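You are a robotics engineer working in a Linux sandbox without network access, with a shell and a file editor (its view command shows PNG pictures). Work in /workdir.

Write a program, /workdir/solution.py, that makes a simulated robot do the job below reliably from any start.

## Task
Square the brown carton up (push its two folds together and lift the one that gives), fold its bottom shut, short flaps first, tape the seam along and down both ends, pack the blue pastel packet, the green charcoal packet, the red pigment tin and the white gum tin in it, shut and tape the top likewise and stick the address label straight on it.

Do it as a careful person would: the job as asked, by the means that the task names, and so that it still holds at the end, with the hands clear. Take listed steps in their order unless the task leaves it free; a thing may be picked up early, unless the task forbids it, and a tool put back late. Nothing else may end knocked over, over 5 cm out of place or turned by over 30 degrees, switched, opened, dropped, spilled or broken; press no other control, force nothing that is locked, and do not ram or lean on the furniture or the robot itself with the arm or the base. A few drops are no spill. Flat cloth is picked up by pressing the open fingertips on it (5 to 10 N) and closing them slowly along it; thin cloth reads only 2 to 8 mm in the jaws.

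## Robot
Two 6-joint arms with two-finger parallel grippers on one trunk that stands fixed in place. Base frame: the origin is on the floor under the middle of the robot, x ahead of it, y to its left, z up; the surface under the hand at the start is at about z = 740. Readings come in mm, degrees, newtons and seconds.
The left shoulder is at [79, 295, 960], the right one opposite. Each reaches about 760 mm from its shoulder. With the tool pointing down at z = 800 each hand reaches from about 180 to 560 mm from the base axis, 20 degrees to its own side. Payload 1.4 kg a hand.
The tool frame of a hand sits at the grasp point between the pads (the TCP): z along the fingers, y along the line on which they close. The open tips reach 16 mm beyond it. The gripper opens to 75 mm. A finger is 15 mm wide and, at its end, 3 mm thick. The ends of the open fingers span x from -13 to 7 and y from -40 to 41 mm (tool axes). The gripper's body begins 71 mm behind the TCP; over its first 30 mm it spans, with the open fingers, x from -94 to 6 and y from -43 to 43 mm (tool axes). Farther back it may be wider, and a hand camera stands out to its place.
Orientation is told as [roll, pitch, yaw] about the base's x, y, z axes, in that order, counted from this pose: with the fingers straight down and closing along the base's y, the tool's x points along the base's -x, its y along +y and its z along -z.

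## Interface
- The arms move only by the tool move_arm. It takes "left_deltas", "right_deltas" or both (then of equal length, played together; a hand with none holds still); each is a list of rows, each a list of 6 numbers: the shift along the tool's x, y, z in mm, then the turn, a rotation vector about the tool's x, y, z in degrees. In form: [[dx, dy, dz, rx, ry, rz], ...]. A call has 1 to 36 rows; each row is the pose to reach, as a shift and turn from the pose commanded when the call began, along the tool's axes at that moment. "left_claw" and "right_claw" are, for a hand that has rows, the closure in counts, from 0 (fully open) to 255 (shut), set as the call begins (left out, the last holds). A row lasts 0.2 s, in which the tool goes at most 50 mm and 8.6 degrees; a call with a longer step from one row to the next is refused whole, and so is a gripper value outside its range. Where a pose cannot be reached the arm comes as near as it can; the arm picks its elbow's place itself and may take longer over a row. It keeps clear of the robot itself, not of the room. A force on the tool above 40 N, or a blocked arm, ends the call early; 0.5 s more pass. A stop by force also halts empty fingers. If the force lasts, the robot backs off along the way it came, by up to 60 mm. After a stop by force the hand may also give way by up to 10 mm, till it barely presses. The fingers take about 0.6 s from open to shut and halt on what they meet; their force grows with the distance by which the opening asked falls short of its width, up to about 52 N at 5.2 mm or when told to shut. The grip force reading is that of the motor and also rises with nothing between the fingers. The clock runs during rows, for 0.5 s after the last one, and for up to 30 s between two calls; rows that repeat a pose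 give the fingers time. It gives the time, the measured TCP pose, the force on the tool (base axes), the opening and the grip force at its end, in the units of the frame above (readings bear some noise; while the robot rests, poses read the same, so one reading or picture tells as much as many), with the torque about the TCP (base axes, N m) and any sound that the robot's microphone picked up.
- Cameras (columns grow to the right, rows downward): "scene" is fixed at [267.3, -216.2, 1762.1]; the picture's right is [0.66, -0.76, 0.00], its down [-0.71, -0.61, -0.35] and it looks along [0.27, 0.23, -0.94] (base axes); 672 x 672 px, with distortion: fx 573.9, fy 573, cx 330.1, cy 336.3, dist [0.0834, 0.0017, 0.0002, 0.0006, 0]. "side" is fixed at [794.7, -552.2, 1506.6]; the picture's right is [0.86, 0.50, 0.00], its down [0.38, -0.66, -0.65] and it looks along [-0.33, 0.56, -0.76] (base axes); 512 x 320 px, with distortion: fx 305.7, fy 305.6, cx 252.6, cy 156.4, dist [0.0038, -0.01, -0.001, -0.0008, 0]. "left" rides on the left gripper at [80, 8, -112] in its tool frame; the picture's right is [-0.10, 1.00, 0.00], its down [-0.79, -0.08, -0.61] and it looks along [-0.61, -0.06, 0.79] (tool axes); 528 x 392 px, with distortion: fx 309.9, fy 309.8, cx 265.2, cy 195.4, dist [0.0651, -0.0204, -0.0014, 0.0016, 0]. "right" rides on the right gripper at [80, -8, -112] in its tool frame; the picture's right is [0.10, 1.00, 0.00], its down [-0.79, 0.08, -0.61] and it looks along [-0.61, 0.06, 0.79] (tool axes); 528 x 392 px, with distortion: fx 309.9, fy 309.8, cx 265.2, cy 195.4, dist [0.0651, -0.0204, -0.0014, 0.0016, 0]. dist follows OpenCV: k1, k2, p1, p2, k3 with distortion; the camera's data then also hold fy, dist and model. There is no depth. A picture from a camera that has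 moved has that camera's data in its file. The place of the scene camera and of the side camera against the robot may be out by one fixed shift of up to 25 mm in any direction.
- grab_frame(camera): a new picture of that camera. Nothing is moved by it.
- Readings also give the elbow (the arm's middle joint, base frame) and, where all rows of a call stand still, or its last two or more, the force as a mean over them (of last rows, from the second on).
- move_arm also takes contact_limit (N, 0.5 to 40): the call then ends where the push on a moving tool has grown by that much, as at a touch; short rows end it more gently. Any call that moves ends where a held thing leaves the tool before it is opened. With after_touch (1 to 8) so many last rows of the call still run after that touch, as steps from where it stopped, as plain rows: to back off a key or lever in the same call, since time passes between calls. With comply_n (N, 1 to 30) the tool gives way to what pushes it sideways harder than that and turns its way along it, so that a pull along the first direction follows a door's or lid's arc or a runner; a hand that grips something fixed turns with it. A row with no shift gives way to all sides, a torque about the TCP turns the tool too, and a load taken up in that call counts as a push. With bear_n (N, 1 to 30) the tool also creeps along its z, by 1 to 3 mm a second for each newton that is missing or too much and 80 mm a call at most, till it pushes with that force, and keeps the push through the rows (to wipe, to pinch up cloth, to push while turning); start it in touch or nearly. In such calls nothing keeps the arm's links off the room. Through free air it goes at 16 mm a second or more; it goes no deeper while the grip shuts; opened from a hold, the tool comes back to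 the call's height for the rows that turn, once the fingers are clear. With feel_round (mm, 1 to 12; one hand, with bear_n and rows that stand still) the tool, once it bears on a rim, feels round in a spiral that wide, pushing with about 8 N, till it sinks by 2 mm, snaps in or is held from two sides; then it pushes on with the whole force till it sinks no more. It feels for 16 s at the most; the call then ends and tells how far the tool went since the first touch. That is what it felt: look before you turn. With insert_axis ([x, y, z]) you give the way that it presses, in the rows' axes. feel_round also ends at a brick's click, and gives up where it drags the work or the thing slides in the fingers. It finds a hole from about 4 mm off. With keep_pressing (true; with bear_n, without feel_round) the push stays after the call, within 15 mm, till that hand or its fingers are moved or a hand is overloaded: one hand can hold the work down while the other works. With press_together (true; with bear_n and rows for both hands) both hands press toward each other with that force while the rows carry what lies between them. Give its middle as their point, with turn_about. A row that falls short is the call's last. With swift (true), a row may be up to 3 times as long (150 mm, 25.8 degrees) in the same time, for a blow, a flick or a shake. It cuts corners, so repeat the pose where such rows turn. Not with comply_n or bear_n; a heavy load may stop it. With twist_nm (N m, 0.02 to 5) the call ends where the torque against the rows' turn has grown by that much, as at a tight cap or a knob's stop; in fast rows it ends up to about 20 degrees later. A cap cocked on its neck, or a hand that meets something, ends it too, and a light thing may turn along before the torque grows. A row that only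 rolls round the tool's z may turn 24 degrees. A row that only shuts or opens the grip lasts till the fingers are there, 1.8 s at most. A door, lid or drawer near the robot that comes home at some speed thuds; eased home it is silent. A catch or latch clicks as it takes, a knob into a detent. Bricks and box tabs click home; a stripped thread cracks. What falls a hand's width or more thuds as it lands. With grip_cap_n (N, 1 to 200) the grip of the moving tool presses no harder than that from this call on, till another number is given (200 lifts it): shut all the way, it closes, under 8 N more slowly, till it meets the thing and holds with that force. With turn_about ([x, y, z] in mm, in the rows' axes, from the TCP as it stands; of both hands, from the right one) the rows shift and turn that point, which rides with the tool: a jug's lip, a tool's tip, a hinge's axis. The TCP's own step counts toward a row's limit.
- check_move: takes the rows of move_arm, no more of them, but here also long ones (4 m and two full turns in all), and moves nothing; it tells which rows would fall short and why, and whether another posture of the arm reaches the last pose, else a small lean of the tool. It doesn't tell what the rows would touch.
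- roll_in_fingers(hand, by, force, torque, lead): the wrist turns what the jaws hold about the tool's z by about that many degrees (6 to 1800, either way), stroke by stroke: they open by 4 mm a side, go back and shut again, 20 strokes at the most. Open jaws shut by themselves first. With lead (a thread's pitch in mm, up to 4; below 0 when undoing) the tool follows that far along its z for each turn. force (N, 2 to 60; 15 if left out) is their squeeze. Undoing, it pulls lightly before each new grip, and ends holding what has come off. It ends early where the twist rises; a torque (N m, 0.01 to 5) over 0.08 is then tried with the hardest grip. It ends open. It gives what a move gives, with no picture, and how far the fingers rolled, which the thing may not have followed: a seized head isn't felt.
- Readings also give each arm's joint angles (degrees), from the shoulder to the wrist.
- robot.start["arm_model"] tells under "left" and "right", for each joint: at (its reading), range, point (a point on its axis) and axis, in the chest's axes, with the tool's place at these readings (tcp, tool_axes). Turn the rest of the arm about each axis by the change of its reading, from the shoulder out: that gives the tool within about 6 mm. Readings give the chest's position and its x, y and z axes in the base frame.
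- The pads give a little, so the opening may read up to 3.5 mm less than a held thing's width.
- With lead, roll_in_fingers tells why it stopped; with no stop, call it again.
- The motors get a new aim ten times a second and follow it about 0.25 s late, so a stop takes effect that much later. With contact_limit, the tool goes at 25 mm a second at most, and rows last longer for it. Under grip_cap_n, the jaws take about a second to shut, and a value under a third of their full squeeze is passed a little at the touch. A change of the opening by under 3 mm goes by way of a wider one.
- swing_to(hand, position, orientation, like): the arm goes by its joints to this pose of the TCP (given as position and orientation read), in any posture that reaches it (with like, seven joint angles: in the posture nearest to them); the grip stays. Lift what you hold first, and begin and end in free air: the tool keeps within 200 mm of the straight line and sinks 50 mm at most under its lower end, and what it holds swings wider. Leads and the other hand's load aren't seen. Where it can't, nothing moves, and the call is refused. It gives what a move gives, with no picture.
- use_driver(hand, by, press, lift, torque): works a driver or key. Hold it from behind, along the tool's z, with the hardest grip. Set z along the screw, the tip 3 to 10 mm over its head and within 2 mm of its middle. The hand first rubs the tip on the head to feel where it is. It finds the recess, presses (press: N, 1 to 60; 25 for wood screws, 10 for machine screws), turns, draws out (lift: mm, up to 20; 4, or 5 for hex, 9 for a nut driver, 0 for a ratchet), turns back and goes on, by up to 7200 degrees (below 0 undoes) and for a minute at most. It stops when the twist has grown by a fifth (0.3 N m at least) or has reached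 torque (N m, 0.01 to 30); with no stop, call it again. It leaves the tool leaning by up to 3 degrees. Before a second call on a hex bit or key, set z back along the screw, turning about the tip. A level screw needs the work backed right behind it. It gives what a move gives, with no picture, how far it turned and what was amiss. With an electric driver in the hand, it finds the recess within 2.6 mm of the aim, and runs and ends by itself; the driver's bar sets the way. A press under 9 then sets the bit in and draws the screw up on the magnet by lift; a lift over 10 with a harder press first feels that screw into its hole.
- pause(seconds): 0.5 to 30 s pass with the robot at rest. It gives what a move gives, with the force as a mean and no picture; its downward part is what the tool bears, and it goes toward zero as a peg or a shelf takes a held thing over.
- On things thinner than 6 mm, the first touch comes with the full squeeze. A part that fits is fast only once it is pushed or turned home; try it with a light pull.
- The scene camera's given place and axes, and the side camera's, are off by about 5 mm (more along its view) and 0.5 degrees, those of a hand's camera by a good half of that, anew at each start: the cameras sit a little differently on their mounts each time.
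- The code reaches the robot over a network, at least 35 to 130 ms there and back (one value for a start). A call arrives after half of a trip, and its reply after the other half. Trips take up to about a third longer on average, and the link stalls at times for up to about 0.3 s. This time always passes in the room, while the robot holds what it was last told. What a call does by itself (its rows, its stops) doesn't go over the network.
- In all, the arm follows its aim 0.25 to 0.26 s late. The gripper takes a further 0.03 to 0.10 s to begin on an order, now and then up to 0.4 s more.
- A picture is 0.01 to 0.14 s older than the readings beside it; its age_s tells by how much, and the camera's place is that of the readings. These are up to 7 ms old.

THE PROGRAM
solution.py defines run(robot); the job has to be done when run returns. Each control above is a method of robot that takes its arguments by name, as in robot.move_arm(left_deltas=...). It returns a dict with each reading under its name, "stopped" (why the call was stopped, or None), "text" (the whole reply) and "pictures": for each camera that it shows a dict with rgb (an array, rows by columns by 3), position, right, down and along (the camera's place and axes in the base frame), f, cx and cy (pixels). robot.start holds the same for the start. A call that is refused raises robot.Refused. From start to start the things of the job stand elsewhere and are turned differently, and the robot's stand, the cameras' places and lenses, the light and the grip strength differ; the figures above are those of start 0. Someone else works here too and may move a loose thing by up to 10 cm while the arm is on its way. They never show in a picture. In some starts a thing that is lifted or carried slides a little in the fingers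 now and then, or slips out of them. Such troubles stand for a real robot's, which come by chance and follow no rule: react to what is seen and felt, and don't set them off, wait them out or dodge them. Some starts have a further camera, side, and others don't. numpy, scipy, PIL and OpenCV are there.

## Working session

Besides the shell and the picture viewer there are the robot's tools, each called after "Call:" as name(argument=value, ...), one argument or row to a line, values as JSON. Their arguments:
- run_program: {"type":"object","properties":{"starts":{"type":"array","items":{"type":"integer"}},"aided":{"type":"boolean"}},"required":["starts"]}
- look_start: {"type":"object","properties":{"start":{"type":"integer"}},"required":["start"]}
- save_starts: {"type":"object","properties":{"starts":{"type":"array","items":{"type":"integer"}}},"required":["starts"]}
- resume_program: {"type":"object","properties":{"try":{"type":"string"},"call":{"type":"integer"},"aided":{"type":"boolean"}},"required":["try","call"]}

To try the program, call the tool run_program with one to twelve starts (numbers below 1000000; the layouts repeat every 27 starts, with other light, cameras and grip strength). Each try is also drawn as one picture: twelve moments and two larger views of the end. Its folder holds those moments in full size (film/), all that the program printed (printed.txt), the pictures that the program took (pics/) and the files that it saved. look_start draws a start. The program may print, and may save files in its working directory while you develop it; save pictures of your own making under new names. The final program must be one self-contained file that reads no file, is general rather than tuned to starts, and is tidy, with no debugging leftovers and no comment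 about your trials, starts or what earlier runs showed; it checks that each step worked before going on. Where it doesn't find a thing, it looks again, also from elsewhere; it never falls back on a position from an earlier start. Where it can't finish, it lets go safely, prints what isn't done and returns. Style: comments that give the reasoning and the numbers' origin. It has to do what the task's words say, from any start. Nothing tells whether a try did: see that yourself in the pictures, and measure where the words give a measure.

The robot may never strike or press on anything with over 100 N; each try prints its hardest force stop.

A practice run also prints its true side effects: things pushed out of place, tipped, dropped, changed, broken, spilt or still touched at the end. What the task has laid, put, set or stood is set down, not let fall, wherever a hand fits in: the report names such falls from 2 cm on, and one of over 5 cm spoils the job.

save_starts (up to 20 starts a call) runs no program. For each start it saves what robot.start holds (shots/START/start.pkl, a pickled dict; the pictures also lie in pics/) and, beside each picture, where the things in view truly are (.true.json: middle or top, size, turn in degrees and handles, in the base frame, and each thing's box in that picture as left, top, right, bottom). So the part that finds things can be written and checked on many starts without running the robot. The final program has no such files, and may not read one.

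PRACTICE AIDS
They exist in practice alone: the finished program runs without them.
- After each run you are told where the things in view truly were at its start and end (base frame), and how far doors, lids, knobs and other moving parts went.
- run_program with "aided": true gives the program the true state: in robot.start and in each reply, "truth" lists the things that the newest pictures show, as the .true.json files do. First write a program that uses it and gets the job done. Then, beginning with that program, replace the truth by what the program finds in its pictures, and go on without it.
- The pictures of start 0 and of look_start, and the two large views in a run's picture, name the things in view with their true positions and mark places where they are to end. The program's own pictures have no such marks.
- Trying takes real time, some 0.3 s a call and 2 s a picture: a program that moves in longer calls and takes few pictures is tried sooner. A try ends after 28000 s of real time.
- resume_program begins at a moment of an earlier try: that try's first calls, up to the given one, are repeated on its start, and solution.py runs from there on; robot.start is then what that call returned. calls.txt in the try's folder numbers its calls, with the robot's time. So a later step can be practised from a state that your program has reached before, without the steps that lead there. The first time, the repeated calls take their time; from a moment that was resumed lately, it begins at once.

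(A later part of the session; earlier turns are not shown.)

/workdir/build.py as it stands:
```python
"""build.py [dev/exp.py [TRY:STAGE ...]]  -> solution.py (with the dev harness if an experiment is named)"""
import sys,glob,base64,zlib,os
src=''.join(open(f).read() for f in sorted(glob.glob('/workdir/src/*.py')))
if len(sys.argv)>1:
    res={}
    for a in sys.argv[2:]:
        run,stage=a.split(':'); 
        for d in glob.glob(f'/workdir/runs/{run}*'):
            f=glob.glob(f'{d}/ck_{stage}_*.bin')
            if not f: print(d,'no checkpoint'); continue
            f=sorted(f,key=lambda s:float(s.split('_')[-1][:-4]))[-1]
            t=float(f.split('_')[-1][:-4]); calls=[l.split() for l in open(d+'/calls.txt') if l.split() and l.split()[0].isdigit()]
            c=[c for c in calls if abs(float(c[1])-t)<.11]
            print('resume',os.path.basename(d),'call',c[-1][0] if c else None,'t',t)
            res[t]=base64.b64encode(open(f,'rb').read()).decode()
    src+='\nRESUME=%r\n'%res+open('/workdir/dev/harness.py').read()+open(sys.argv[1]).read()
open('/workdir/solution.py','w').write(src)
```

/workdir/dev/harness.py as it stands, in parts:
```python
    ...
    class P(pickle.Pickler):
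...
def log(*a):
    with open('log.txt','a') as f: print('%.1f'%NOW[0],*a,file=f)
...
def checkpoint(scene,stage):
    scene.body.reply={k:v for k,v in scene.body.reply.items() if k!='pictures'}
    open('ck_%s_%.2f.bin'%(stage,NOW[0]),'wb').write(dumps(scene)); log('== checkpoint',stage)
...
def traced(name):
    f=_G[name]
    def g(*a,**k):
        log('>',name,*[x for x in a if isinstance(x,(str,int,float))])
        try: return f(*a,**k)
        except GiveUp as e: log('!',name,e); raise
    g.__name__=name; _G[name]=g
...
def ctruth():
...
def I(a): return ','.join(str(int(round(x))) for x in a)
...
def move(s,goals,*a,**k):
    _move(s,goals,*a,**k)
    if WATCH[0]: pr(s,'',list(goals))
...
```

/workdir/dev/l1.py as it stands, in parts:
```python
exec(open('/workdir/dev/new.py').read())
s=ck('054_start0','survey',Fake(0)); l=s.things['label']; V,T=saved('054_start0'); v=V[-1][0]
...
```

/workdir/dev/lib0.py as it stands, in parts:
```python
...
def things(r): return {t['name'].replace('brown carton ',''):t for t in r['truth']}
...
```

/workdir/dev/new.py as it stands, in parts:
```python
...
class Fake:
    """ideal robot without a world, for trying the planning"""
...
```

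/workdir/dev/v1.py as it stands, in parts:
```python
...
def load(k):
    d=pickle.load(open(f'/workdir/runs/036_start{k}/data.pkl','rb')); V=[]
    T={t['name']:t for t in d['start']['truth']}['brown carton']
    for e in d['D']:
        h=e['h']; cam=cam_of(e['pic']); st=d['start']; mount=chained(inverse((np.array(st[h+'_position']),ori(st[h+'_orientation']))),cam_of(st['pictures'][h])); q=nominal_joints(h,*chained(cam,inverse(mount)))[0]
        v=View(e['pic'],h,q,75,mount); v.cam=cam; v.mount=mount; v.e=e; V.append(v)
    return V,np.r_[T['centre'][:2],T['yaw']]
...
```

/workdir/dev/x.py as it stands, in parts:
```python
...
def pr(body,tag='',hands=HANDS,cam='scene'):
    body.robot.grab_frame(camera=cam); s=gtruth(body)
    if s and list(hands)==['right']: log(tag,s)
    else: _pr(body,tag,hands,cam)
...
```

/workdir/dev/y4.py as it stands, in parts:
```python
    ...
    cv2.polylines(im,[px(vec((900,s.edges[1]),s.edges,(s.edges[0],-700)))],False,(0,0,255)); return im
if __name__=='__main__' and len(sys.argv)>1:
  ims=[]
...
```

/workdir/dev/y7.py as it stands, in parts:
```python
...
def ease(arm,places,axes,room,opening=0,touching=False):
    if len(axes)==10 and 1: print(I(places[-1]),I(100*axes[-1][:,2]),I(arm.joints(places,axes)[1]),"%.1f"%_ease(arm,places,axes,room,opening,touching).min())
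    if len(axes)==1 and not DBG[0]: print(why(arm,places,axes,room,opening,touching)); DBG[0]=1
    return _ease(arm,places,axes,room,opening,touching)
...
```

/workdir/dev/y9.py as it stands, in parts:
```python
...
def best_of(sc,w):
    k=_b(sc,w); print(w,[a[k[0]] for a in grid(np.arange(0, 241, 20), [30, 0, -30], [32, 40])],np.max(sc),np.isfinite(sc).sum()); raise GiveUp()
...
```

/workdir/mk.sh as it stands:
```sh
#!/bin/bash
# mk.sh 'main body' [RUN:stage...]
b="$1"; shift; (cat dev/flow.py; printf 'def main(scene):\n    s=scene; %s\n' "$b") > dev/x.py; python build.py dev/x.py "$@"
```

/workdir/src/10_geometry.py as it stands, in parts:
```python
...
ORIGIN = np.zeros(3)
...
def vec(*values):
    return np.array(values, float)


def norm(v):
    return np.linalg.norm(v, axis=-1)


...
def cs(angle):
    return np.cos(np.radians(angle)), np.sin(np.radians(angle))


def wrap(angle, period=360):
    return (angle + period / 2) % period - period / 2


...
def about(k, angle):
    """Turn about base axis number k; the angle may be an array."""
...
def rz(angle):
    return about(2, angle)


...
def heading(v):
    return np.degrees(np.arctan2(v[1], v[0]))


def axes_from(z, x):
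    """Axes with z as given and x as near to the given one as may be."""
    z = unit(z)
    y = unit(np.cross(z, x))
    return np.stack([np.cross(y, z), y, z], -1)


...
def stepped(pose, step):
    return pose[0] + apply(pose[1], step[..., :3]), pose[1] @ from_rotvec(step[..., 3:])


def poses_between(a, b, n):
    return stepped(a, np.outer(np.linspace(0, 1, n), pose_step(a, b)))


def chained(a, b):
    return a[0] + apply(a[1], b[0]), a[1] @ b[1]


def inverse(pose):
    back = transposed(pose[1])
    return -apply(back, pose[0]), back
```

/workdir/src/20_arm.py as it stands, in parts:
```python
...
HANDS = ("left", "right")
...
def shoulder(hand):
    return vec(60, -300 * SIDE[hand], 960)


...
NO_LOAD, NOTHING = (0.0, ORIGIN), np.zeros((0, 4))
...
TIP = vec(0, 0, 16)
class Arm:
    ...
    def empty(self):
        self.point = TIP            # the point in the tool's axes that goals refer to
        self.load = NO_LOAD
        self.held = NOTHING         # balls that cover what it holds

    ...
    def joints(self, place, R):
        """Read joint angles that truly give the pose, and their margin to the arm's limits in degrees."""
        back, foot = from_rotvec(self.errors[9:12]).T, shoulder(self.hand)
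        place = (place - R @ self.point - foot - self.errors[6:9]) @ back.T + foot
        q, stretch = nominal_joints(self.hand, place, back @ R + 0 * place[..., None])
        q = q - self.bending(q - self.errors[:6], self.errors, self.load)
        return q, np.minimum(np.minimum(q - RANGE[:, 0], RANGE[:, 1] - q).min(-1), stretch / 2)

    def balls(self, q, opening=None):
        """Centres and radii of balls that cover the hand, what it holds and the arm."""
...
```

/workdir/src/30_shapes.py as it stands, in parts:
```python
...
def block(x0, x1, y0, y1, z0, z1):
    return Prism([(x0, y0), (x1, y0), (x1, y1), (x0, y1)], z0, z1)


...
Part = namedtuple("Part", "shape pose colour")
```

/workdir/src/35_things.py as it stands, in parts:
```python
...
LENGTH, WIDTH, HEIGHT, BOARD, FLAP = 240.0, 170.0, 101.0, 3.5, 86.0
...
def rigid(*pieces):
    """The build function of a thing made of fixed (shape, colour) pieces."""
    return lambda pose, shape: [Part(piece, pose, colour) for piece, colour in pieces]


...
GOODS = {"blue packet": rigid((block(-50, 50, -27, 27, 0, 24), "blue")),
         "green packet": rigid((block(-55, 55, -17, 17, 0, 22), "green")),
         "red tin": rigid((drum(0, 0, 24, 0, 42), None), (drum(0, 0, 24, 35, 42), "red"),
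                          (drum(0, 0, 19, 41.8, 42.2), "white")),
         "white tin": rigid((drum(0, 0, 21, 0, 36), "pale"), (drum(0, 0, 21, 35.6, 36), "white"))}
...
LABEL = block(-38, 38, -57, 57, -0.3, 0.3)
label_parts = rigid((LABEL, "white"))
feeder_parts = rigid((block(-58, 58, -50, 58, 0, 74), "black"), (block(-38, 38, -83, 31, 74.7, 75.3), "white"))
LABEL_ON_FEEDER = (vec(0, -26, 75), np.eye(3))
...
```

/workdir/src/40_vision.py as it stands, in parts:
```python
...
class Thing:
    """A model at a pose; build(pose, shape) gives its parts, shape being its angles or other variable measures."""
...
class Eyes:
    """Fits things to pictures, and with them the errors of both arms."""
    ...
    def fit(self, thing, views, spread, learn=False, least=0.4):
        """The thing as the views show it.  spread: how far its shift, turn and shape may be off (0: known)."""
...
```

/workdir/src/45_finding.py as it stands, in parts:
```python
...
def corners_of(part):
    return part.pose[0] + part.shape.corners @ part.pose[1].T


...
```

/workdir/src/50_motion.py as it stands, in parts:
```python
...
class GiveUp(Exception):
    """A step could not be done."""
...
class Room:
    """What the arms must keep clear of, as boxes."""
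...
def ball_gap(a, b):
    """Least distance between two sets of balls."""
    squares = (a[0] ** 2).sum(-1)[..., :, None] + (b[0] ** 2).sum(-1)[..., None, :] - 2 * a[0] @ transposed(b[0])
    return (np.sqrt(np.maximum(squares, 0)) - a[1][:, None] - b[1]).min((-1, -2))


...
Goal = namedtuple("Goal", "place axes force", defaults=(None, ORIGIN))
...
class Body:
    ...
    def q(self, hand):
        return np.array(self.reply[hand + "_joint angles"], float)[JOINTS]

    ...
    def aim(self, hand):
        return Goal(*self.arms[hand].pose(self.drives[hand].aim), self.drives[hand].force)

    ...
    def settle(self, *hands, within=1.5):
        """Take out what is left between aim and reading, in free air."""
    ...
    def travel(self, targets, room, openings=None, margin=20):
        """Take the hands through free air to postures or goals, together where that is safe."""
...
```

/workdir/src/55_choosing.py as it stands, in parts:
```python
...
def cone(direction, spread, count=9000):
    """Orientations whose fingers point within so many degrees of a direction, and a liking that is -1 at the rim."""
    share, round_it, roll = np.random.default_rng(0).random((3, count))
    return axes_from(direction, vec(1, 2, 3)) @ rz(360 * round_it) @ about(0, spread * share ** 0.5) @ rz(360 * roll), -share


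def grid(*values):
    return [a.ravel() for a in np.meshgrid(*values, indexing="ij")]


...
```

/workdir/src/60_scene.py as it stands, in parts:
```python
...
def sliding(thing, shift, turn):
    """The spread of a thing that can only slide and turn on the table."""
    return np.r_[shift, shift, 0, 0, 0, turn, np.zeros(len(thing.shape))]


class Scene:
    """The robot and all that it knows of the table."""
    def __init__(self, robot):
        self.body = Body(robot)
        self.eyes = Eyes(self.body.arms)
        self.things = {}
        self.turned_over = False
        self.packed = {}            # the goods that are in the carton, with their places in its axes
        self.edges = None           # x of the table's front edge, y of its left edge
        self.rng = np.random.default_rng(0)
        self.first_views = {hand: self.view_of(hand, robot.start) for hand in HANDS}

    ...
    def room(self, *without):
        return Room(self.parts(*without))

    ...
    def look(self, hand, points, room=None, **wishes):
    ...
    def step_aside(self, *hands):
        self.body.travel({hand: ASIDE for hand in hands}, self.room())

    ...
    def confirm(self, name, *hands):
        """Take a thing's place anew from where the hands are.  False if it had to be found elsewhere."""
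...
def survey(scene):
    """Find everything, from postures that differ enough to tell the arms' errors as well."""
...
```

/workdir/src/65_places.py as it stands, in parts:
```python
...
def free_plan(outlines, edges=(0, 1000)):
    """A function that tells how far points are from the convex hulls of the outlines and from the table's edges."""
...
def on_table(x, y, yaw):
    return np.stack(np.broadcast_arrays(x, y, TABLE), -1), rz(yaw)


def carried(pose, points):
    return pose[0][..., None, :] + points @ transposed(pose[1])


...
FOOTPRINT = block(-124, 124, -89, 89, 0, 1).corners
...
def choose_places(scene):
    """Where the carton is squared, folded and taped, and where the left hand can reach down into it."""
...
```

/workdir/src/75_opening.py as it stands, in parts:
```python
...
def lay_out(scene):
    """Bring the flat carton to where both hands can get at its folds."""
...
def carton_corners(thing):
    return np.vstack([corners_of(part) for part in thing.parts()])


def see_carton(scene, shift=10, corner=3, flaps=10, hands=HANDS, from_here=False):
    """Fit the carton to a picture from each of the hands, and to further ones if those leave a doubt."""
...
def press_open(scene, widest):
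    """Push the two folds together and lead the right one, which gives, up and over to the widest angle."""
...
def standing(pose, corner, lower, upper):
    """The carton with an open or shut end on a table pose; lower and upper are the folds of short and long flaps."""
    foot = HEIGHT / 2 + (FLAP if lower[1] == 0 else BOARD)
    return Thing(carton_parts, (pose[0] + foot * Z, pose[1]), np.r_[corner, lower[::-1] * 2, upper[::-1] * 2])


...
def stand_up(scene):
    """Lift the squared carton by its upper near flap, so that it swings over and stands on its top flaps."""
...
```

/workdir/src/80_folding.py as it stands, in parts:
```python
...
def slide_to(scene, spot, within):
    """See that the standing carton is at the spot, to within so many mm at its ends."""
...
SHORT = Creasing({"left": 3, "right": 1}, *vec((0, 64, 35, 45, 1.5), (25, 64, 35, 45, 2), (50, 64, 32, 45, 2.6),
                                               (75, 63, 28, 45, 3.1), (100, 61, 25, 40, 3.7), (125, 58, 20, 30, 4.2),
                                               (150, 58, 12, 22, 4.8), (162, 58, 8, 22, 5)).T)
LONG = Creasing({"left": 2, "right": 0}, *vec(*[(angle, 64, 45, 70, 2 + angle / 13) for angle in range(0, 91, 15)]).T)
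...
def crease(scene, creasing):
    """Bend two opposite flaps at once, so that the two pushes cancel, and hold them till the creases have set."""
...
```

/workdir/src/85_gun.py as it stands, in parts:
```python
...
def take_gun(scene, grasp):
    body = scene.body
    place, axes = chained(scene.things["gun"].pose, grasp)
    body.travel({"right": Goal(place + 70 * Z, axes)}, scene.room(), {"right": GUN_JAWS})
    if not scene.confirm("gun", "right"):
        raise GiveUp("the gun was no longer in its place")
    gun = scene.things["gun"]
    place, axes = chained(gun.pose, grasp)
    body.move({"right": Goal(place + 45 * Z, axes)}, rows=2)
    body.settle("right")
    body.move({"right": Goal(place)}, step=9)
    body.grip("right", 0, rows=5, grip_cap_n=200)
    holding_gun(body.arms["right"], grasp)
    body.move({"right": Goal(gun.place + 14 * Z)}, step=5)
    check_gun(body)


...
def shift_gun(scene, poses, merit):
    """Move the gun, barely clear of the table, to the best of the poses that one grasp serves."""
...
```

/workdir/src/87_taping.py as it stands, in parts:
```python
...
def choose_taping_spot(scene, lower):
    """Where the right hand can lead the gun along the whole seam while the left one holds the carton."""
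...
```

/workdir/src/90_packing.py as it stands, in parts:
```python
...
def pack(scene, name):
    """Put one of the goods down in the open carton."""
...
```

```bash
cd /workdir && cat > src/92_label.py <<'E'


# ---------------------------------------------------------------- the label

# Where the fingertips hold the label: 14 mm in from the end that overhangs the feeder by 33 mm.
PINCH = vec(0, -43, 0)
# From there it reaches 100 mm, and droops by about so many degrees more than the fingers slope.
LABEL_REACH, DROOP = 100, 11
# Its place, as the instruction card shows it: on the near flap, with its length along the seam.
LABEL_ON_CARTON = vec(0, -40, HEIGHT / 2 + BOARD), rz(-90)
# The label is pressed on at these points in turn, from its far end to the held one and from its middle outward.
DABS = vec(*[(x, y, 0) for y in np.linspace(51, -51, 7) for x in (0, 16, 32, -16, -32)])
LABEL_STRIP = block(-38, 38, 0, 28.5, -0.3, 0.3)


def held_label_parts(pose, shape):
    """The label hanging from its pinched point.  shape: how it has slid and turned in the fingers, and its droop."""
    pose = stepped(pose, vec(*shape[:2], 0, 0, 0, shape[2]))
    edge, parts = carried(pose, vec(0, -57, 0) - PINCH), []
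    for share in (0.2, 0.9, 1.2, 1.3):
        parts.append(Part(LABEL_STRIP, (edge.ravel(), pose[1] @ about(0, -share * shape[3])), "pale"))
        edge = edge + 28.5 * parts[-1].pose[1][:, 1]
    return parts


def laying_way(spot, pitch):
    """Poses of the label's pinched point as it swings down about the far end, which touches first and sticks."""
    c, s = cs(np.linspace(pitch + DROOP + 4, 4, 6))
    return chained(spot, (57 * Y + LABEL_REACH * np.c_[0 * c, -c, s], np.tile(about(0, -pitch), (len(c), 1, 1))))


def choose_pinch(scene, spot):
    """The fingers' axes on the label, and the slopes at which they take it and lay it."""
    arm, label = scene.body.arms["left"], scene.things["label"]
    skew, flip = grid(np.arange(-60, 61, 10), [0, 180])
    grips, pitches = rz(skew) @ axes_from(Y, X) @ rz(flip), np.arange(5, 56, 5)
    taking = np.array([np.min([ease(arm, carried(label.pose, PINCH - back * Y), label.axes @ about(0, -pitch) @ grips,
                                    scene.room("label"), 30) for back in (0, 45)], 0) - pitch / 20 for pitch in pitches])
    laying = np.array([np.min([ease(arm, place, axes @ grips, scene.room("label"), touching=True)
                               for place, axes in zip(*laying_way(spot, pitch))], 0) - pitch / 20 for pitch in pitches])
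    k = best_of(taking.max(0) + laying.max(0) - np.abs(skew) / 30, "take the label and lay it on the carton")[0]
    return grips[k], pitches[taking[:, k].argmax()], pitches[laying[:, k].argmax()]


def take_label(scene, spot):
    """Peel the label off the feeder, one finger over it and one under it.  Gives the grip and the slope for laying it."""
    body, label = scene.body, Thing(rigid((LABEL, "pale")), scene.things["label"].pose)
    scene.step_aside("right")
    scene.things["label"] = label
    scene.look("left", corners_of(label.parts()[0]), distances=(190, 330))
    scene.confirm("label", "left")
    label = scene.things["label"]
    scene.things["feeder"] = Thing(feeder_parts, chained(label.pose, inverse(LABEL_ON_FEEDER)))
    grip, taking, laying = choose_pinch(scene, spot)

    def at(back=0, up=0):
        return Goal(carried(label.pose, PINCH + vec(0, -back, up))[0], label.axes @ about(0, -taking) @ grip)

    body.travel({"left": at(45)}, scene.room(), {"left": 30})
    body.settle("left")
    body.move({"left": at()}, step=10)
    body.settle("left")
    body.grip("left", 0, rows=5, grip_cap_n=200)
    body.move({"left": [at(0, 6), at(10, 20), at(30, 45), at(55, 75)]}, step=7)
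    scene.things.pop("label")
    outline = np.vstack([corners_of(part) for part in held_label_parts((ORIGIN, np.eye(3)), (0, 0, 0, DROOP))])
    body.arms["left"].held = np.c_[outline @ grip + TIP, np.full(len(outline), 4)]
    return grip, laying


def label_in_fingers(scene, grip):
    """The grasp that the left hand truly has on the label, as the right camera shows it."""
    tips, views = scene.body.pose("left"), []
    label = Thing(held_label_parts, (tips[0], tips[1] @ grip.T), (0, 0, 0, DROOP))
    for count in range(5):
        views.append(scene.look("right", carton_corners(label)[::3], distances=(220, 360), unlike=views))
        if count:
            found = scene.eyes.fit(label, views, np.r_[0, 0, 2, 3, 3, 0, 5, 5, 6, 4])
            if found.share > 0.5:
                return chained(inverse(stepped((ORIGIN, np.eye(3)), vec(*found.shape[:2], 0, 0, 0, found.shape[2]))),
                               (ORIGIN, grip))
    raise GiveUp("the label was not seen in the fingers")


def dabbing_axes(scene, spot):
    """How the shut right fingers stand to press all over the label, clear of the left hand that still holds it."""
    right, left = scene.body.arms["right"], scene.body.arms["left"].balls(scene.body.q("left"))
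    axes, liking = cone(-Z, 50, 4000)
    score = liking + np.min([ease(right, place, axes, scene.room(), touching=True)
                             for place in carried(spot, DABS[[2, 4, -3, -1]])], 0)
    able = np.isfinite(score)
    gaps = np.min([ball_gap(right.balls(right.joints(place, axes[able])[0], 0), left) for place in carried(spot, DABS[15:20])], 0)
    score[able] += np.where(gaps > 8, np.minimum(gaps / 12, 2), -np.inf)
    return axes[best_of(score, "press the label on")]


def stick_label(scene):
    """Lay the label on the carton with the left hand, and press it on all over with the right one."""
    body = scene.body
    grip, pitch = take_label(scene, chained(scene.things["carton"].pose, LABEL_ON_CARTON))
    place, axes = (way[0] for way in laying_way(chained(scene.things["carton"].pose, LABEL_ON_CARTON), pitch))
    body.travel({"left": Goal(place + 35 * Z, axes @ grip)}, scene.room())
    body.settle("left")
    grasp = label_in_fingers(scene, grip)
    spot = chained(see_carton(scene, 4, 0, 0, ("right", "right"), from_here=True).pose, LABEL_ON_CARTON)
    first, *way = map(Goal, *chained(laying_way(spot, pitch), grasp))
    body.move({"left": first._replace(place=first.place + 8 * Z)}, step=8)
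    body.settle("left", within=1)
    body.move({"left": [first, *way]}, step=6)
    body.arms["left"].held = NOTHING

    def dabs(points):
        return [goal for place in carried(spot, points)
                for goal in (Goal(place + 9 * Z), Goal(place, None, -6 * Z), Goal(place, None, -6 * Z), Goal(place + 9 * Z))]

    body.grip("right", 0)
    body.travel({"right": Goal(carried(spot, DABS[0])[0] + 30 * Z, dabbing_axes(scene, spot))}, scene.room())
    body.settle("right")
    body.move({"right": dabs(DABS[:20]) + dabs(DABS[15:16])[:2]}, rows=2)
    # The glue clings to the lower finger, which is drawn out from under the label while the right hand holds that down.
    body.move({"left": Goal(way[-1].place + 4 * Z)}, {"left": 9}, rows=3)
    body.move({"left": [Goal(way[-1].place - back * spot[1][:, 1] + up * Z) for back, up in ((22, 5), (50, 25))]}, step=4)
    body.move({"right": dabs(DABS[15:16])[-1]}, rows=2)
    scene.step_aside("left")
    body.move({"right": dabs(DABS[20:])}, rows=2)
    body.move({"right": Goal(body.aim("right").place + 40 * Z)})
    body.grip("right", 75)
    label, views = Thing(rigid((LABEL, "pale")), spot), []
    for _ in range(2):
        views.append(scene.look("right", corners_of(label.parts()[0]), distances=(220, 360), unlike=views))
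    found = scene.eyes.fit(label, views, sliding(label, 6, 4))
    if found.share < 0.5 or abs(wrap(heading(found.axes[:, 0]) - heading(spot[1][:, 0]))) > 8:
        raise GiveUp("the label was not seen lying straight on the carton")
E
cat > src/95_run.py <<'E'


# ---------------------------------------------------------------- the job

def let_go(scene):
    """After a mishap: end all pushes, open the fingers and draw the hands clear."""
    body = scene.body
    for hand in HANDS:
        body.arms[hand].empty()
        body.move({hand: Goal(*body.pose(hand))}, rows=2)
        body.grip(hand, 75)
    scene.step_aside(*HANDS)


def attempt(scene, step, *details):
    """Do a step, and again after a mishap."""
    for tries_left in (3, 2, 1, 0):
        try:
            return step(scene, *details)
        except GiveUp as mishap:
            if not tries_left:
                raise
            print(f"{mishap}; trying again")
            let_go(scene)


def find_everything(scene):
    survey(scene)
    choose_places(scene)


def clear_the_table(scene):
    for name in sorted(GOODS, key=lambda name: norm(scene.things[name].place - shoulder("left"))):
        attempt(scene, park, name)


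def square_up(scene):
    lay_out(scene)
    press_open(scene, 142)
    see_carton(scene, 15, 8, 0)


def stand_carton(scene):
    stand_up(scene)
    see_carton(scene, 15)


def fold_short_flaps(scene):
    slide_to(scene, scene.folding_spot, 100 if scene.turned_over else 45)
    crease(scene, SHORT)
    see_carton(scene)


def fold_long_flaps(scene):
    slide_to(scene, scene.taping_spots["top" if scene.turned_over else "bottom"], 20)
    crease(scene, LONG)
    see_carton(scene)


def pack_goods(scene):
    slide_to(scene, scene.packing_spot, 15)
    for name in GOODS:
        pack(scene, name)


def return_gun(scene):
    shift_gun(scene, tuple(part[None] for part in scene.gun_home), 0)


JOB = [("find the things", find_everything), ("clear the table", clear_the_table), ("square the carton up", square_up),
       ("stand the carton up", stand_carton), ("fold the short bottom flaps", fold_short_flaps),
       ("fold the long bottom flaps", fold_long_flaps), ("tape the bottom", tape_seam), ("turn the carton over", turn_over),
       ("pack the goods", pack_goods), ("fold the short top flaps", fold_short_flaps),
       ("fold the long top flaps", fold_long_flaps), ("tape the top", tape_seam), ("put the gun back", return_gun),
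       ("stick the label on", stick_label)]
E
python - <<'E'
p='/workdir/src/35_things.py'; s=open(p).read()
s=s.replace('''feeder_parts = rigid((block(-58, 58, -50, 58, 0, 74), "black"), (block(-38, 38, -83, 31, 74.7, 75.3), "white"))''','''feeder_parts = rigid((block(-58, 58, -50, 58, 0, 74), "black"))''')
open(p,'w').write(s)
p='/workdir/src/85_gun.py'; s=open(p).read()
s=s.replace('''    gun = scene.things["gun"]
    place, axes = chained(gun.pose, grasp)
''','''    gun = scene.things["gun"]
    scene.gun_home = scene.gun_home or gun.pose
    place, axes = chained(gun.pose, grasp)
''')
open(p,'w').write(s)
p='/workdir/src/60_scene.py'; s=open(p).read()
s=s.replace('''        self.edges = None ''','''        self.gun_home = None        # the pose in which the gun lay when it was first taken
        self.edges = None ''')
open(p,'w').write(s)
E
sed -n '/^def chained/,/^def corners_of/p' src/10_geometry.py; grep -n -A3 "def corners_of" src/*.py; sed -n 30,60p dev/new.py | cut -c1-250; cat dev/g8.py | cut -c1-250
```

```text
def chained(a, b):
    return a[0] + apply(a[1], b[0]), a[1] @ b[1]


def inverse(pose):
    back = transposed(pose[1])
    return -apply(back, pose[0]), back
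src/45_finding.py:10:def corners_of(part):
src/45_finding.py-11-    return part.pose[0] + part.shape.corners @ part.pose[1].T
src/45_finding.py-12-
src/45_finding.py-13-
        s.start=start or pickle.load(open(f'/workdir/shots/{k}/start.pkl','rb')); s.r=dict(s.start,stopped=None); s.t=0
        s.cmd={h:np.array(s.start[h+'_joint angles'])[JOINTS] for h in HANDS}; s.trace=[]
    def move_arm(s,**k):
        for h in HANDS:
            if h+'_deltas' in k:
                rows=np.array(k[h+'_deltas']); n=len(rows); c=nominal_chain(h,s.cmd[h]); P=stepped((c.place,c.axes),rows)
                s.cmd[h]=q=nominal_joints(h,P[0][-1],P[1][-1])[0]; s.r[h+'_joint angles']=np.insert(q,2,0)
            if h+'_claw' in k: s.r[h+'_opening']=75*(1-k[h+'_claw']/255)
        s.t+=.2*n+.6; return dict(s.r)
    def pause(s,seconds): s.t+=seconds; return dict(s.r)
    def grab_frame(s,camera): return s.start
def crop(v,cam,c,r,S=420,m=None):
    px,d=v.project(cam,np.array(c,float)); h=r*v.focal[0]/d
    M=np.array([[S/2/h,0,S/2-px[0]*S/2/h],[0,S/2/h,S/2-px[1]*S/2/h]])
    im=cv2.warpAffine(np.ascontiguousarray(v.rgb[...,::-1]),M,(S,S),flags=cv2.INTER_CUBIC)
    if m is not None:
        for p,w in zip(*m.points): cv2.circle(im,tuple((M[:,:2]@p+M[:,2]).round().astype(int)),2,(0,255,0) if w>.4 else (255,0,255),-1)
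        cv2.putText(im,'%.2f'%m.share,(5,20),0,.6,(0,255,255),2)
    return im
def load37(k):
    V,T=saved(f'037_start{k}'); arms={h:Arm(h) for h in HANDS}; E=Eyes(arms)
    arms['left'].errors,arms['right'].errors,E.cov=pickle.load(open(f'/workdir/dev/cal{k}.pkl','rb')); return V,T,E
__name__='x'; exec(open('/workdir/dev/y4.py').read())
f=Fake(5); s=ck('047_start5','taped',f)
for h in HANDS: f.cmd[h]=s.body.drives[h].sent
f.r=dict(s.body.reply); check_gun=lambda b:None; true_grasp=lambda s:TAPING_GRASP; see_carton=lambda s,*a,**k:s.things['carton']; Eyes.fit=lambda s,t,*a,**k:t; Scene.picture=lambda *a:None
t=time.time(); s.packed={}; s.taping_spots={k:choose_taping_spot(s,l) for k,l in(('bottom',(0,0)),('top',(90,90)))}; traced('shift_good'); turn_over(s); print(s.things['carton'].pose,f.t)
_w=way_in
def way_in(arm,p,a):
    return _w(arm,p,a)
for n in GOODS: pack(s,n)
crease(s,SHORT); slide_to(s,choose_taping_spot(s,(90,90)),20); crease(s,LONG); tape_seam(s)
print(f.t,time.time()-t)
```

```bash
cd /workdir && cut -c1-260 dev/g7.py | head -14; python - <<'E'
import pickle
L=pickle.load(open('/workdir/dev/layouts.pkl','rb')); print(type(L),L[0])
E
```

```text
__name__='x'; exec(open('/workdir/dev/y4.py').read())
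def synth(e,card,feeder,gun=None):
    s=Scene(Fake(0)); s.edges=(e,450)
    s.things['card']=Thing(card_parts,on_table(e+card[0],card[1],card[2])); s.things['feeder']=Thing(feeder_parts,on_table(e+feeder[0],feeder[1],feeder[2]))
    gun=gun or (390,-580); s.things['gun']=Thing(gun_parts,(vec(e+gun[0],gun[1],TABLE+29),rz(10))); return s
if len(sys.argv)>1:
 for e in(190,230,290,368):
  for card,fd in(((422,-150,-90),(340,150,-90)),((430,-330,-85),(370,-30,-110))):
    s=synth(e,card,fd); o='%d %s'%(e,card[1])
    for lower in((0,0),(90,90)):
        try:
            t=time.time(); sp=choose_taping_spot(s,lower); t=time.time()-t; c=s.things['carton']=standing(sp,90,lower,(100,0))
            g=holding_gun(copy(s.body.arms['right']),TAPING_GRASP); K=FIRST_HALF+SECOND_HALF+[CUT,CLEAR]
            q,m=g.joints(*map(np.array,zip(*[roller_goal(c.pose,k,TAPING_GRASP)[:2] for k in K]))); gp=Room(s.parts('carton','gun'),Room.CLOSE_GUARD).gaps(*g.balls(q)).min(-1)
<class 'dict'> {'edges': (np.float64(282.0), np.float64(464.0)), 'blue packet': ([522.0, 183.0], 84.0), 'green packet': ([449.0, 226.0], -95.0), 'red tin': ([548.0, 316.0], -129.0), 'white tin': ([680.0, 86.0], 86.0), 'feeder': ([670.0, 210.0], -85.0), 'carton': ([450.0, -11.0], -94.0), 'card': ([718.0, -192.0], np.float64(-87.0)), 'gun': ([650.0, -460.0], np.float64(10.0))}
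```

```bash
cd /workdir && cat > dev/l2.py <<'E'
exec(open('/workdir/dev/new.py').read())
L=pickle.load(open('/workdir/dev/layouts.pkl','rb'))
def synth(k):
    d=L[k]; s=Scene(Fake(0)); s.edges=d['edges']; P=lambda n:on_table(*d[n][0],d[n][1])
    s.things['card']=Thing(card_parts,P('card')); s.things['feeder']=Thing(feeder_parts,P('feeder')); s.things['label']=Thing(label_parts,chained(P('feeder'),LABEL_ON_FEEDER))
    s.things['gun']=Thing(gun_parts,(P('gun')[0]+29*Z,P('gun')[1])); return s
if __name__=='__main__':
  def fit(s,t,*a,**k): t.share=1; return t
  Eyes.fit=fit; Scene.picture=lambda s,h:s.first_views[h]; _c=choose_pinch
  def choose_pinch(s,spot):
    g,a,b=_c(s,spot); print('skew %d %d %d'%(heading(g[:,2])-90,a,b),end=' '); return g,a,b
  for k in L:
    try:
        s=synth(k); s.step_aside(*HANDS); s.things['carton']=standing(choose_taping_spot(s,(90,90)),90,(90,90),(90,90)); print(k,end=': '); stick_label(s); print('ok',end='; ')
    except (GiveUp,KeyError) as e: print(repr(e))
E
time python dev/l2.py
```

```text
0: skew -10 15 30 ok; 1: skew 0 35 30 ok; 2: skew 0 10 30 ok; 3: skew 0 35 30 ok; GiveUp('no posture was found to tape the carton')
5: skew -10 5 40 ok; 6: skew -20 20 30 ok; 7: skew 0 30 30 ok; 8: skew -10 10 30 ok; 9: GiveUp('no posture was found to take the label and lay it on the carton')
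10: skew 0 35 30 ok; 11: GiveUp('no posture was found to take the label and lay it on the carton')
12: skew 0 5 30 ok; 13: GiveUp('no posture was found to take the label and lay it on the carton')
14: skew 0 35 30 ok; 15: skew 0 10 25 ok; 16: skew 0 15 25 ok; 17: skew 0 35 30 ok; 18: skew 0 5 25 ok; 19: skew 0 35 30 ok; 20: skew -10 5 40 ok; 21: GiveUp('the left hand finds no place to look from')
22: GiveUp('no posture was found to take the label and lay it on the carton')
23: skew -10 5 30 ok; 24: GiveUp('the left hand finds no place to look from')
25: skew -10 35 40 ok; 26: skew 0 45 30 ok; 
real	0m46.182s
user	0m43.733s
sys	0m2.105s
```

```bash
cd /workdir && cat > dev/l3.py <<'E'
__name__='x'; exec(open('/workdir/dev/l2.py').read())
for k in L:
    d=L[k]; s=synth(k); print(k,'e',I(d['edges']),'fd',I(d['feeder'][0]),int(d['feeder'][1]),'card',I(d['card'][0]),int(d['card'][1]),end=' ')
    try: sp=choose_taping_spot(s,(90,90)); print('spot',I(sp[0][:2]),round(heading(sp[1][:,0])),end=' ')
    except GiveUp: print('none'); continue
    s.things['carton']=c=standing(sp,90,(90,90),(90,90)); arm=s.body.arms['left']; label=s.things['label']
    skew,flip=grid(np.arange(-60,61,10),[0,180]); grips,pitches=rz(skew)@axes_from(Y,X)@rz(flip),np.arange(5,56,5)
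    print([ '%.1f'%np.max([np.min([ease(arm,carried(label.pose,PINCH-b*Y),label.axes@about(0,-p)@grips,s.room(*w),30) for b in(0,45)],0)-p/20-abs(skew)/30 for p in pitches]) for w in(['label'],['label','carton'])])
E
python dev/l3.py
```

```text
0 e 282,464 fd 670,210 -85 card 718,-192 -87 spot 480,-65 -42 ['-1.1', '-0.8']
1 e 306,548 fd 706,140 -88 card 778,-240 -90 spot 480,-65 -42 ['-1.5', '-0.3']
2 e 326,568 fd 706,144 -112 card 722,-760 -99 spot 480,-65 -42 ['-0.5', '-0.5']
3 e 262,544 fd 646,152 -88 card 714,-200 -90 spot 480,-65 -42 ['-1.8', '-0.7']
4 e 142,384 fd 506,-544 -52 card 514,-284 -87 none
5 e 386,560 fd 858,216 -58 card 878,-104 -102 spot 510,-65 -42 ['-0.6', '-0.6']
6 e 282,540 fd 646,155 -90 card 750,-240 -90 spot 480,-65 -42 ['-1.7', '-0.8']
7 e 234,552 fd 596,155 -90 card 714,-120 -90 spot 480,-65 -42 ['-1.5', '-0.8']
8 e 294,448 fd 666,68 -118 card 770,-336 -90 spot 480,-65 -42 ['-0.9', '-0.7']
9 e 206,436 fd 678,-32 -100 card 530,-104 -84 spot 440,-95 -62 ['-inf', '-inf']
10 e 266,384 fd 726,52 -100 card 722,-348 -81 spot 480,-65 -42 ['-1.7', '-0.2']
11 e 326,568 fd 698,-356 -88 card 722,-128 -93 spot 480,-65 -42 ['-inf', '-inf']
12 e 266,528 fd 858,352 -52 card 730,-208 -87 spot 480,-65 -42 ['-0.3', '-0.3']
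13 e 186,384 fd 614,156 -52 card 622,-296 -78 spot 460,-5 -54 ['-inf', '-0.5']
14 e 262,544 fd 662,144 -88 card 734,-232 -90 spot 480,-65 -42 ['-1.8', '-0.5']
15 e 330,384 fd 738,192 -94 card 842,-184 -87 spot 480,-65 -42 ['-0.5', '-0.5']
16 e 270,432 fd 646,205 -90 card 630,-740 -78 spot 480,-65 -42 ['-0.8', '-0.8']
17 e 258,440 fd 638,44 -106 card 718,-284 -90 spot 480,-65 -42 ['-1.8', '-0.8']
18 e 318,456 fd 778,312 -130 card 694,-560 -69 spot 480,-65 -42 ['-0.2', '-0.2']
19 e 318,472 fd 662,-20 -124 card 702,-332 -81 spot 470,-80 -46 ['-1.6', '-0.5']
20 e 298,532 fd 762,272 -52 card 706,-124 -72 spot 480,-65 -42 ['-0.6', '-0.6']
21 e 214,504 fd 946,16 -52 card 542,-164 -69 spot 450,-65 -58 ['-inf', '-inf']
22 e 266,516 fd 702,-68 -52 card 558,-304 -69 spot 440,-65 -62 ['-inf', '-inf']
23 e 282,452 fd 714,16 -124 card 714,-364 -96 spot 480,-65 -42 ['-0.6', '-0.2']
24 e 342,568 fd 110,-760 -130 card 606,-184 -69 spot 450,-155 -62 ['-inf', '-inf']
25 e 154,400 fd 634,96 -88 card 738,-156 -72 spot 480,-65 -42 ['-2.1', '-0.5']
26 e 294,436 fd 710,-8 -106 card 710,-332 -90 spot 480,-65 -42 ['-2.1', '-0.2']
```

```bash
cd /workdir && cat > dev/l4.py <<'E'
__name__='x'; exec(open('/workdir/dev/l2.py').read())
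for k in range(27):
  for f in sorted(glob.glob(f'shots/{k}/pics/*.true.json')):
    d=json.load(open(f))
    for t in (d if isinstance(d,list) else d.get('things',d.get('truth'))):
        if t['name']=='label feeder': L[k]['feeder']=(t['centre'][:2],t['yaw'])
        if t['name']=='address label': L[k]['feeder']=(list((t['centre']+26*rz(t['yaw'])[:,1])[:2]),t['yaw'])
  d=L[k]; e=max(190,d['edges'][0]); d['edges']=(e,d['edges'][1])
  if not(410<d['card'][0][0]-e<490 and -400<d['card'][0][1]): d['card']=([e+450,-260],-88)
pickle.dump(L,open('/workdir/dev/layouts.pkl','wb'))
E
python dev/l4.py; python dev/l2.py
```

```text
0: skew -10 15 30 ok; 1: skew 0 35 30 ok; 2: skew 0 15 30 ok; 3: skew -20 20 30 ok; 4: skew -10 20 30 ok; 5: skew -20 35 30 ok; 6: skew -20 20 30 ok; 7: skew 0 30 30 ok; 8: skew -10 10 30 ok; 9: skew 0 45 30 ok; 10: skew -29 10 35 ok; 11: skew 0 10 30 ok; 12: GiveUp('no posture was found to take the label and lay it on the carton')
13: GiveUp('no posture was found to take the label and lay it on the carton')
14: skew 0 35 30 ok; 15: skew -10 10 30 ok; 16: skew 0 15 25 ok; 17: skew -20 55 50 GiveUp('no free way for the left hand')
18: GiveUp('no posture was found to take the label and lay it on the carton')
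19: skew 0 50 30 ok; 20: skew -20 30 50 ok; 21: GiveUp('no posture was found to take the label and lay it on the carton')
22: skew 0 35 30 ok; 23: GiveUp('no posture was found to take the label and lay it on the carton')
24: skew 0 15 25 ok; 25: skew 0 35 30 ok; 26: skew -20 30 50 ok; 
```

```bash
cd /workdir && python - <<'E'
p='/workdir/src/92_label.py'; s=open(p).read()
a=s.index("def laying_way"); b=s.index("def label_in_fingers")
s=s[:a]+'''def laying_way(spot, chord):
    """The pose of the label's pinched point as it swings down about the far end, which touches first and sticks."""
    return chained(spot, (57 * Y + about(0, -chord) @ (-LABEL_REACH * Y), about(0, -LAYING_SLOPE)))


def choose_pinch(scene):
    """The fingers' axes on the label, and the slope at which they take it; the less it is bent and skewed the better."""
    skew, flip, slope = grid(np.arange(-30, 31, 10), [0, 180], np.arange(5, 46, 5))
    grips, label = rz(skew) @ axes_from(Y, X) @ rz(flip), scene.things["label"]
    scores = [ease(scene.body.arms["left"], carried(label.pose, PINCH - back * Y), label.axes @ about(0, -slope) @ grips,
                   scene.room("label", "carton"), 30) for back in (0, 45)]
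    k = best_of(np.min(scores, 0) - slope / 20 - np.abs(skew) / 30, "take the label")
    return grips[k], slope[k]


def labelling_spot(scene, grip, pinching):
    """The nearest spot at which the carton is clear of the left hand at the feeder, and suits it for laying the label."""
    arm, carton, others = scene.body.arms["left"], scene.things["carton"], scene.parts("carton")
    here = *carton.place[:2], heading(carton.axes[:, 0])
    x, y, yaw = (np.r_[now, values] for now, values in
                 zip(here, grid(np.arange(360, 540, 15.0), np.arange(-290, 0, 15.0), np.arange(-90, -29, 10.0))))
    spots, (centres, radii) = on_table(x, y, yaw), arm.balls(arm.joints(*pinching)[0], 30)
    poses, outline = standing(spots, 90, (90, 90), (90, 90)).pose, carried(spots, FOOTPRINT)
    beyond = np.abs(carried(inverse(poses), centres.reshape(-1, 3))) - (vec(LENGTH, WIDTH, HEIGHT) / 2 + BOARD)
    from_hand = (norm(beyond.clip(min=0)) - np.tile(radii, len(centres))).min(-1)
    # On its way there it keeps clear of the other things, and the fingertips need room at its ends.
    gap, now = free_plan([corners_of(part) for part in others]), outline[0]
    from_things = np.min([gap(now + share * (outline - now)).min(-1) for share in (0.3, 0.6, 1)], 0)
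    spare = np.min([from_hand - 25, from_things - min(30, from_things[0]), outline[..., 0].min(-1) - scene.edges[0] + 30], 0)
    laying = [ease(arm, place, axes @ grip, Room(others)) for place, axes in
              (laying_way(chained(poses, LABEL_ON_CARTON), chord) for chord in (0, 60))]
    k = best_of(np.min(laying, 0) + np.minimum(spare, 0) / 5 - norm(outline - now).max(-1) / 300, "label the carton")
    return spots[0][k], spots[1][k]


def take_label(scene):
    """Peel the label off the feeder, one finger over it and one under it.  Gives the fingers' axes on it."""
    body, (grip, slope) = scene.body, choose_pinch(scene)

    def at(back=0, up=0):
        return Goal(*chained(scene.things["label"].pose, (PINCH + vec(0, -back, up), about(0, -slope) @ grip)))

    slide_to(scene, labelling_spot(scene, grip, poses_between(at(45), at(), 3)), 15)
    scene.step_aside("right")
    # From close by, a label that fills the picture no longer looks whiter than the rest.
    scene.things["label"] = Thing(rigid((LABEL, "pale")), scene.things["label"].pose)
    scene.look("left", carton_corners(scene.things["label"]), distances=(190, 330))
    unmoved = scene.confirm("label", "left")
    scene.things["feeder"] = Thing(feeder_parts, chained(scene.things["label"].pose, inverse(LABEL_ON_FEEDER)))
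    if not unmoved:
        raise GiveUp("the label was no longer in its place")
    body.travel({"left": at(45)}, scene.room(), {"left": 30})
    body.settle("left")
    body.move({"left": at()}, step=10)
    body.settle("left")
    body.grip("left", 0, rows=5, grip_cap_n=200)
    body.move({"left": [at(0, 6), at(10, 20), at(30, 45), at(55, 75)]}, step=7)
    scene.things.pop("label")
    outline = carton_corners(Thing(held_label_parts, (ORIGIN, np.eye(3)), (0, 0, 0, DROOP)))
    body.arms["left"].held = np.c_[outline @ grip + TIP, np.full(len(outline), 4)]
    return grip


'''+s[b:]
s=s.replace('''LABEL_REACH, DROOP = 100, 11
''','''LABEL_REACH, DROOP = 100, 11
# At this slope of the fingers, the gripper's body stays clear of the carton's top.
LAYING_SLOPE = 35
''')
s=s.replace('''    grip, pitch = take_label(scene, chained(scene.things["carton"].pose, LABEL_ON_CARTON))
    place, axes = (way[0] for way in laying_way(chained(scene.things["carton"].pose, LABEL_ON_CARTON), pitch))
''','''    grip, chords = take_label(scene), np.linspace(LAYING_SLOPE + DROOP + 4, 4, 6)
    place, axes = laying_way(chained(scene.things["carton"].pose, LABEL_ON_CARTON), chords[0])
''')
s=s.replace('''first, *way = map(Goal, *chained(laying_way(spot, pitch), grasp))''','''first, *way = (Goal(*chained(laying_way(spot, chord), grasp)) for chord in chords)''')
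open(p,'w').write(s)
p='/workdir/dev/l2.py'; s=open(p).read()
s=s.replace('''  def choose_pinch(s,spot):
    g,a,b=_c(s,spot); print('skew %d %d %d'%(heading(g[:,2])-90,a,b),end=' '); return g,a,b''','''  def choose_pinch(s):
    g,a=_c(s); print('skew %d %d'%(heading(g[:,2])-90,a),end=' '); return g,a''').replace("print('ok',end='; ')","c=s.things['carton']; print('ok',I(c.place[:2]),round(heading(c.axes[:,0])),end='; ')")
open(p,'w').write(s)
E
python dev/l2.py
```

```text
0: skew 0 15 ok 480,-80 -40; 1: skew 0 5 ok 480,-155 -40; 2: skew 0 15 ok 480,-65 -42; 3: skew 0 15 ok 480,-125 -40; 4: skew 0 20 ok 450,-95 -60; 5: skew 0 5 GiveUp('the right hand cannot reach [ 627. -268.  794.]')
6: skew 0 15 ok 480,-125 -40; 7: skew 0 15 ok 495,-110 -40; 8: skew 0 10 ok 465,-95 -40; 9: skew 0 5 ok 420,-200 -50; 10: skew 0 10 ok 435,-110 -40; 11: skew 0 10 ok 480,-65 -42; 12: skew 0 5 ok 420,-230 -40; 13: skew 0 5 ok 360,-260 -90; 14: skew 0 10 ok 435,-155 -40; 15: skew 0 10 ok 480,-95 -40; 16: skew 0 15 ok 480,-65 -42; 17: skew 0 5 ok 525,-200 -60; 18: skew 0 10 ok 375,-275 -90; 19: skew 0 5 ok 510,-215 -60; 20: skew 0 5 ok 435,-185 -40; 21: skew 0 5 ok 495,-200 -70; 22: skew 0 10 ok 480,-125 -40; 23: skew 0 5 ok 420,-275 -80; 24: skew 0 15 ok 480,-65 -42; 25: skew 0 10 ok 450,-170 -60; 26: skew 0 5 ok 510,-230 -70; 
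```

```bash
cd /workdir && python - <<'E'
p='/workdir/src/92_label.py'; s=open(p).read()
s=s.replace('''    spare = np.min([from_hand - 25, from_things - min(30, from_things[0]), outline[..., 0].min(-1) - scene.edges[0] + 30], 0)
''','''    reach = norm((carried(spots, LENGTH / 2 * X)[:, 0] - shoulder("right"))[:, :2])
    spare = np.min([from_hand - 25, from_things - min(30, from_things[0]), outline[..., 0].min(-1) - scene.edges[0] + 30,
                    545 - reach], 0)
''')
open(p,'w').write(s)
E
python dev/l2.py | tr ';' '\n' | grep -v ' ok'; cp dev/flow.py dev/flow_old.py; cat > dev/flow.py <<'E'
for n in('draw_near','shift_good','drag','press_open','crease','carry_carton','ready_gun','take_gun','put_gun','pack','let_go','take_label'): traced(n)
def lt():
    t=TRUTH.get('address label'); c,R,_=ctruth()
    if not t or c is None: return None
    U=rz(heading(R[:,0])); return 'label',I((t['centre']-c)@U),'yaw',round(wrap(t['yaw']-heading(R[:,0]),180)),'tilt',t['tilt'],t['foot_top_z'],round(NOW[0]-t['t'])
def stages(scene,upto=99):
    for k,(name,f) in enumerate(JOB[:upto]):
        if k>=getattr(scene,'done',0):
            attempt(scene,f); scene.done=k+1; checkpoint(scene,'%02d'%k); pr(scene.body,name,[])
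    log(lt())
E
./mk.sh "stages(s)"
```

```text
 5: skew 0 5 GiveUp('the right hand cannot reach [ 627. -268.  794.]')
 
```

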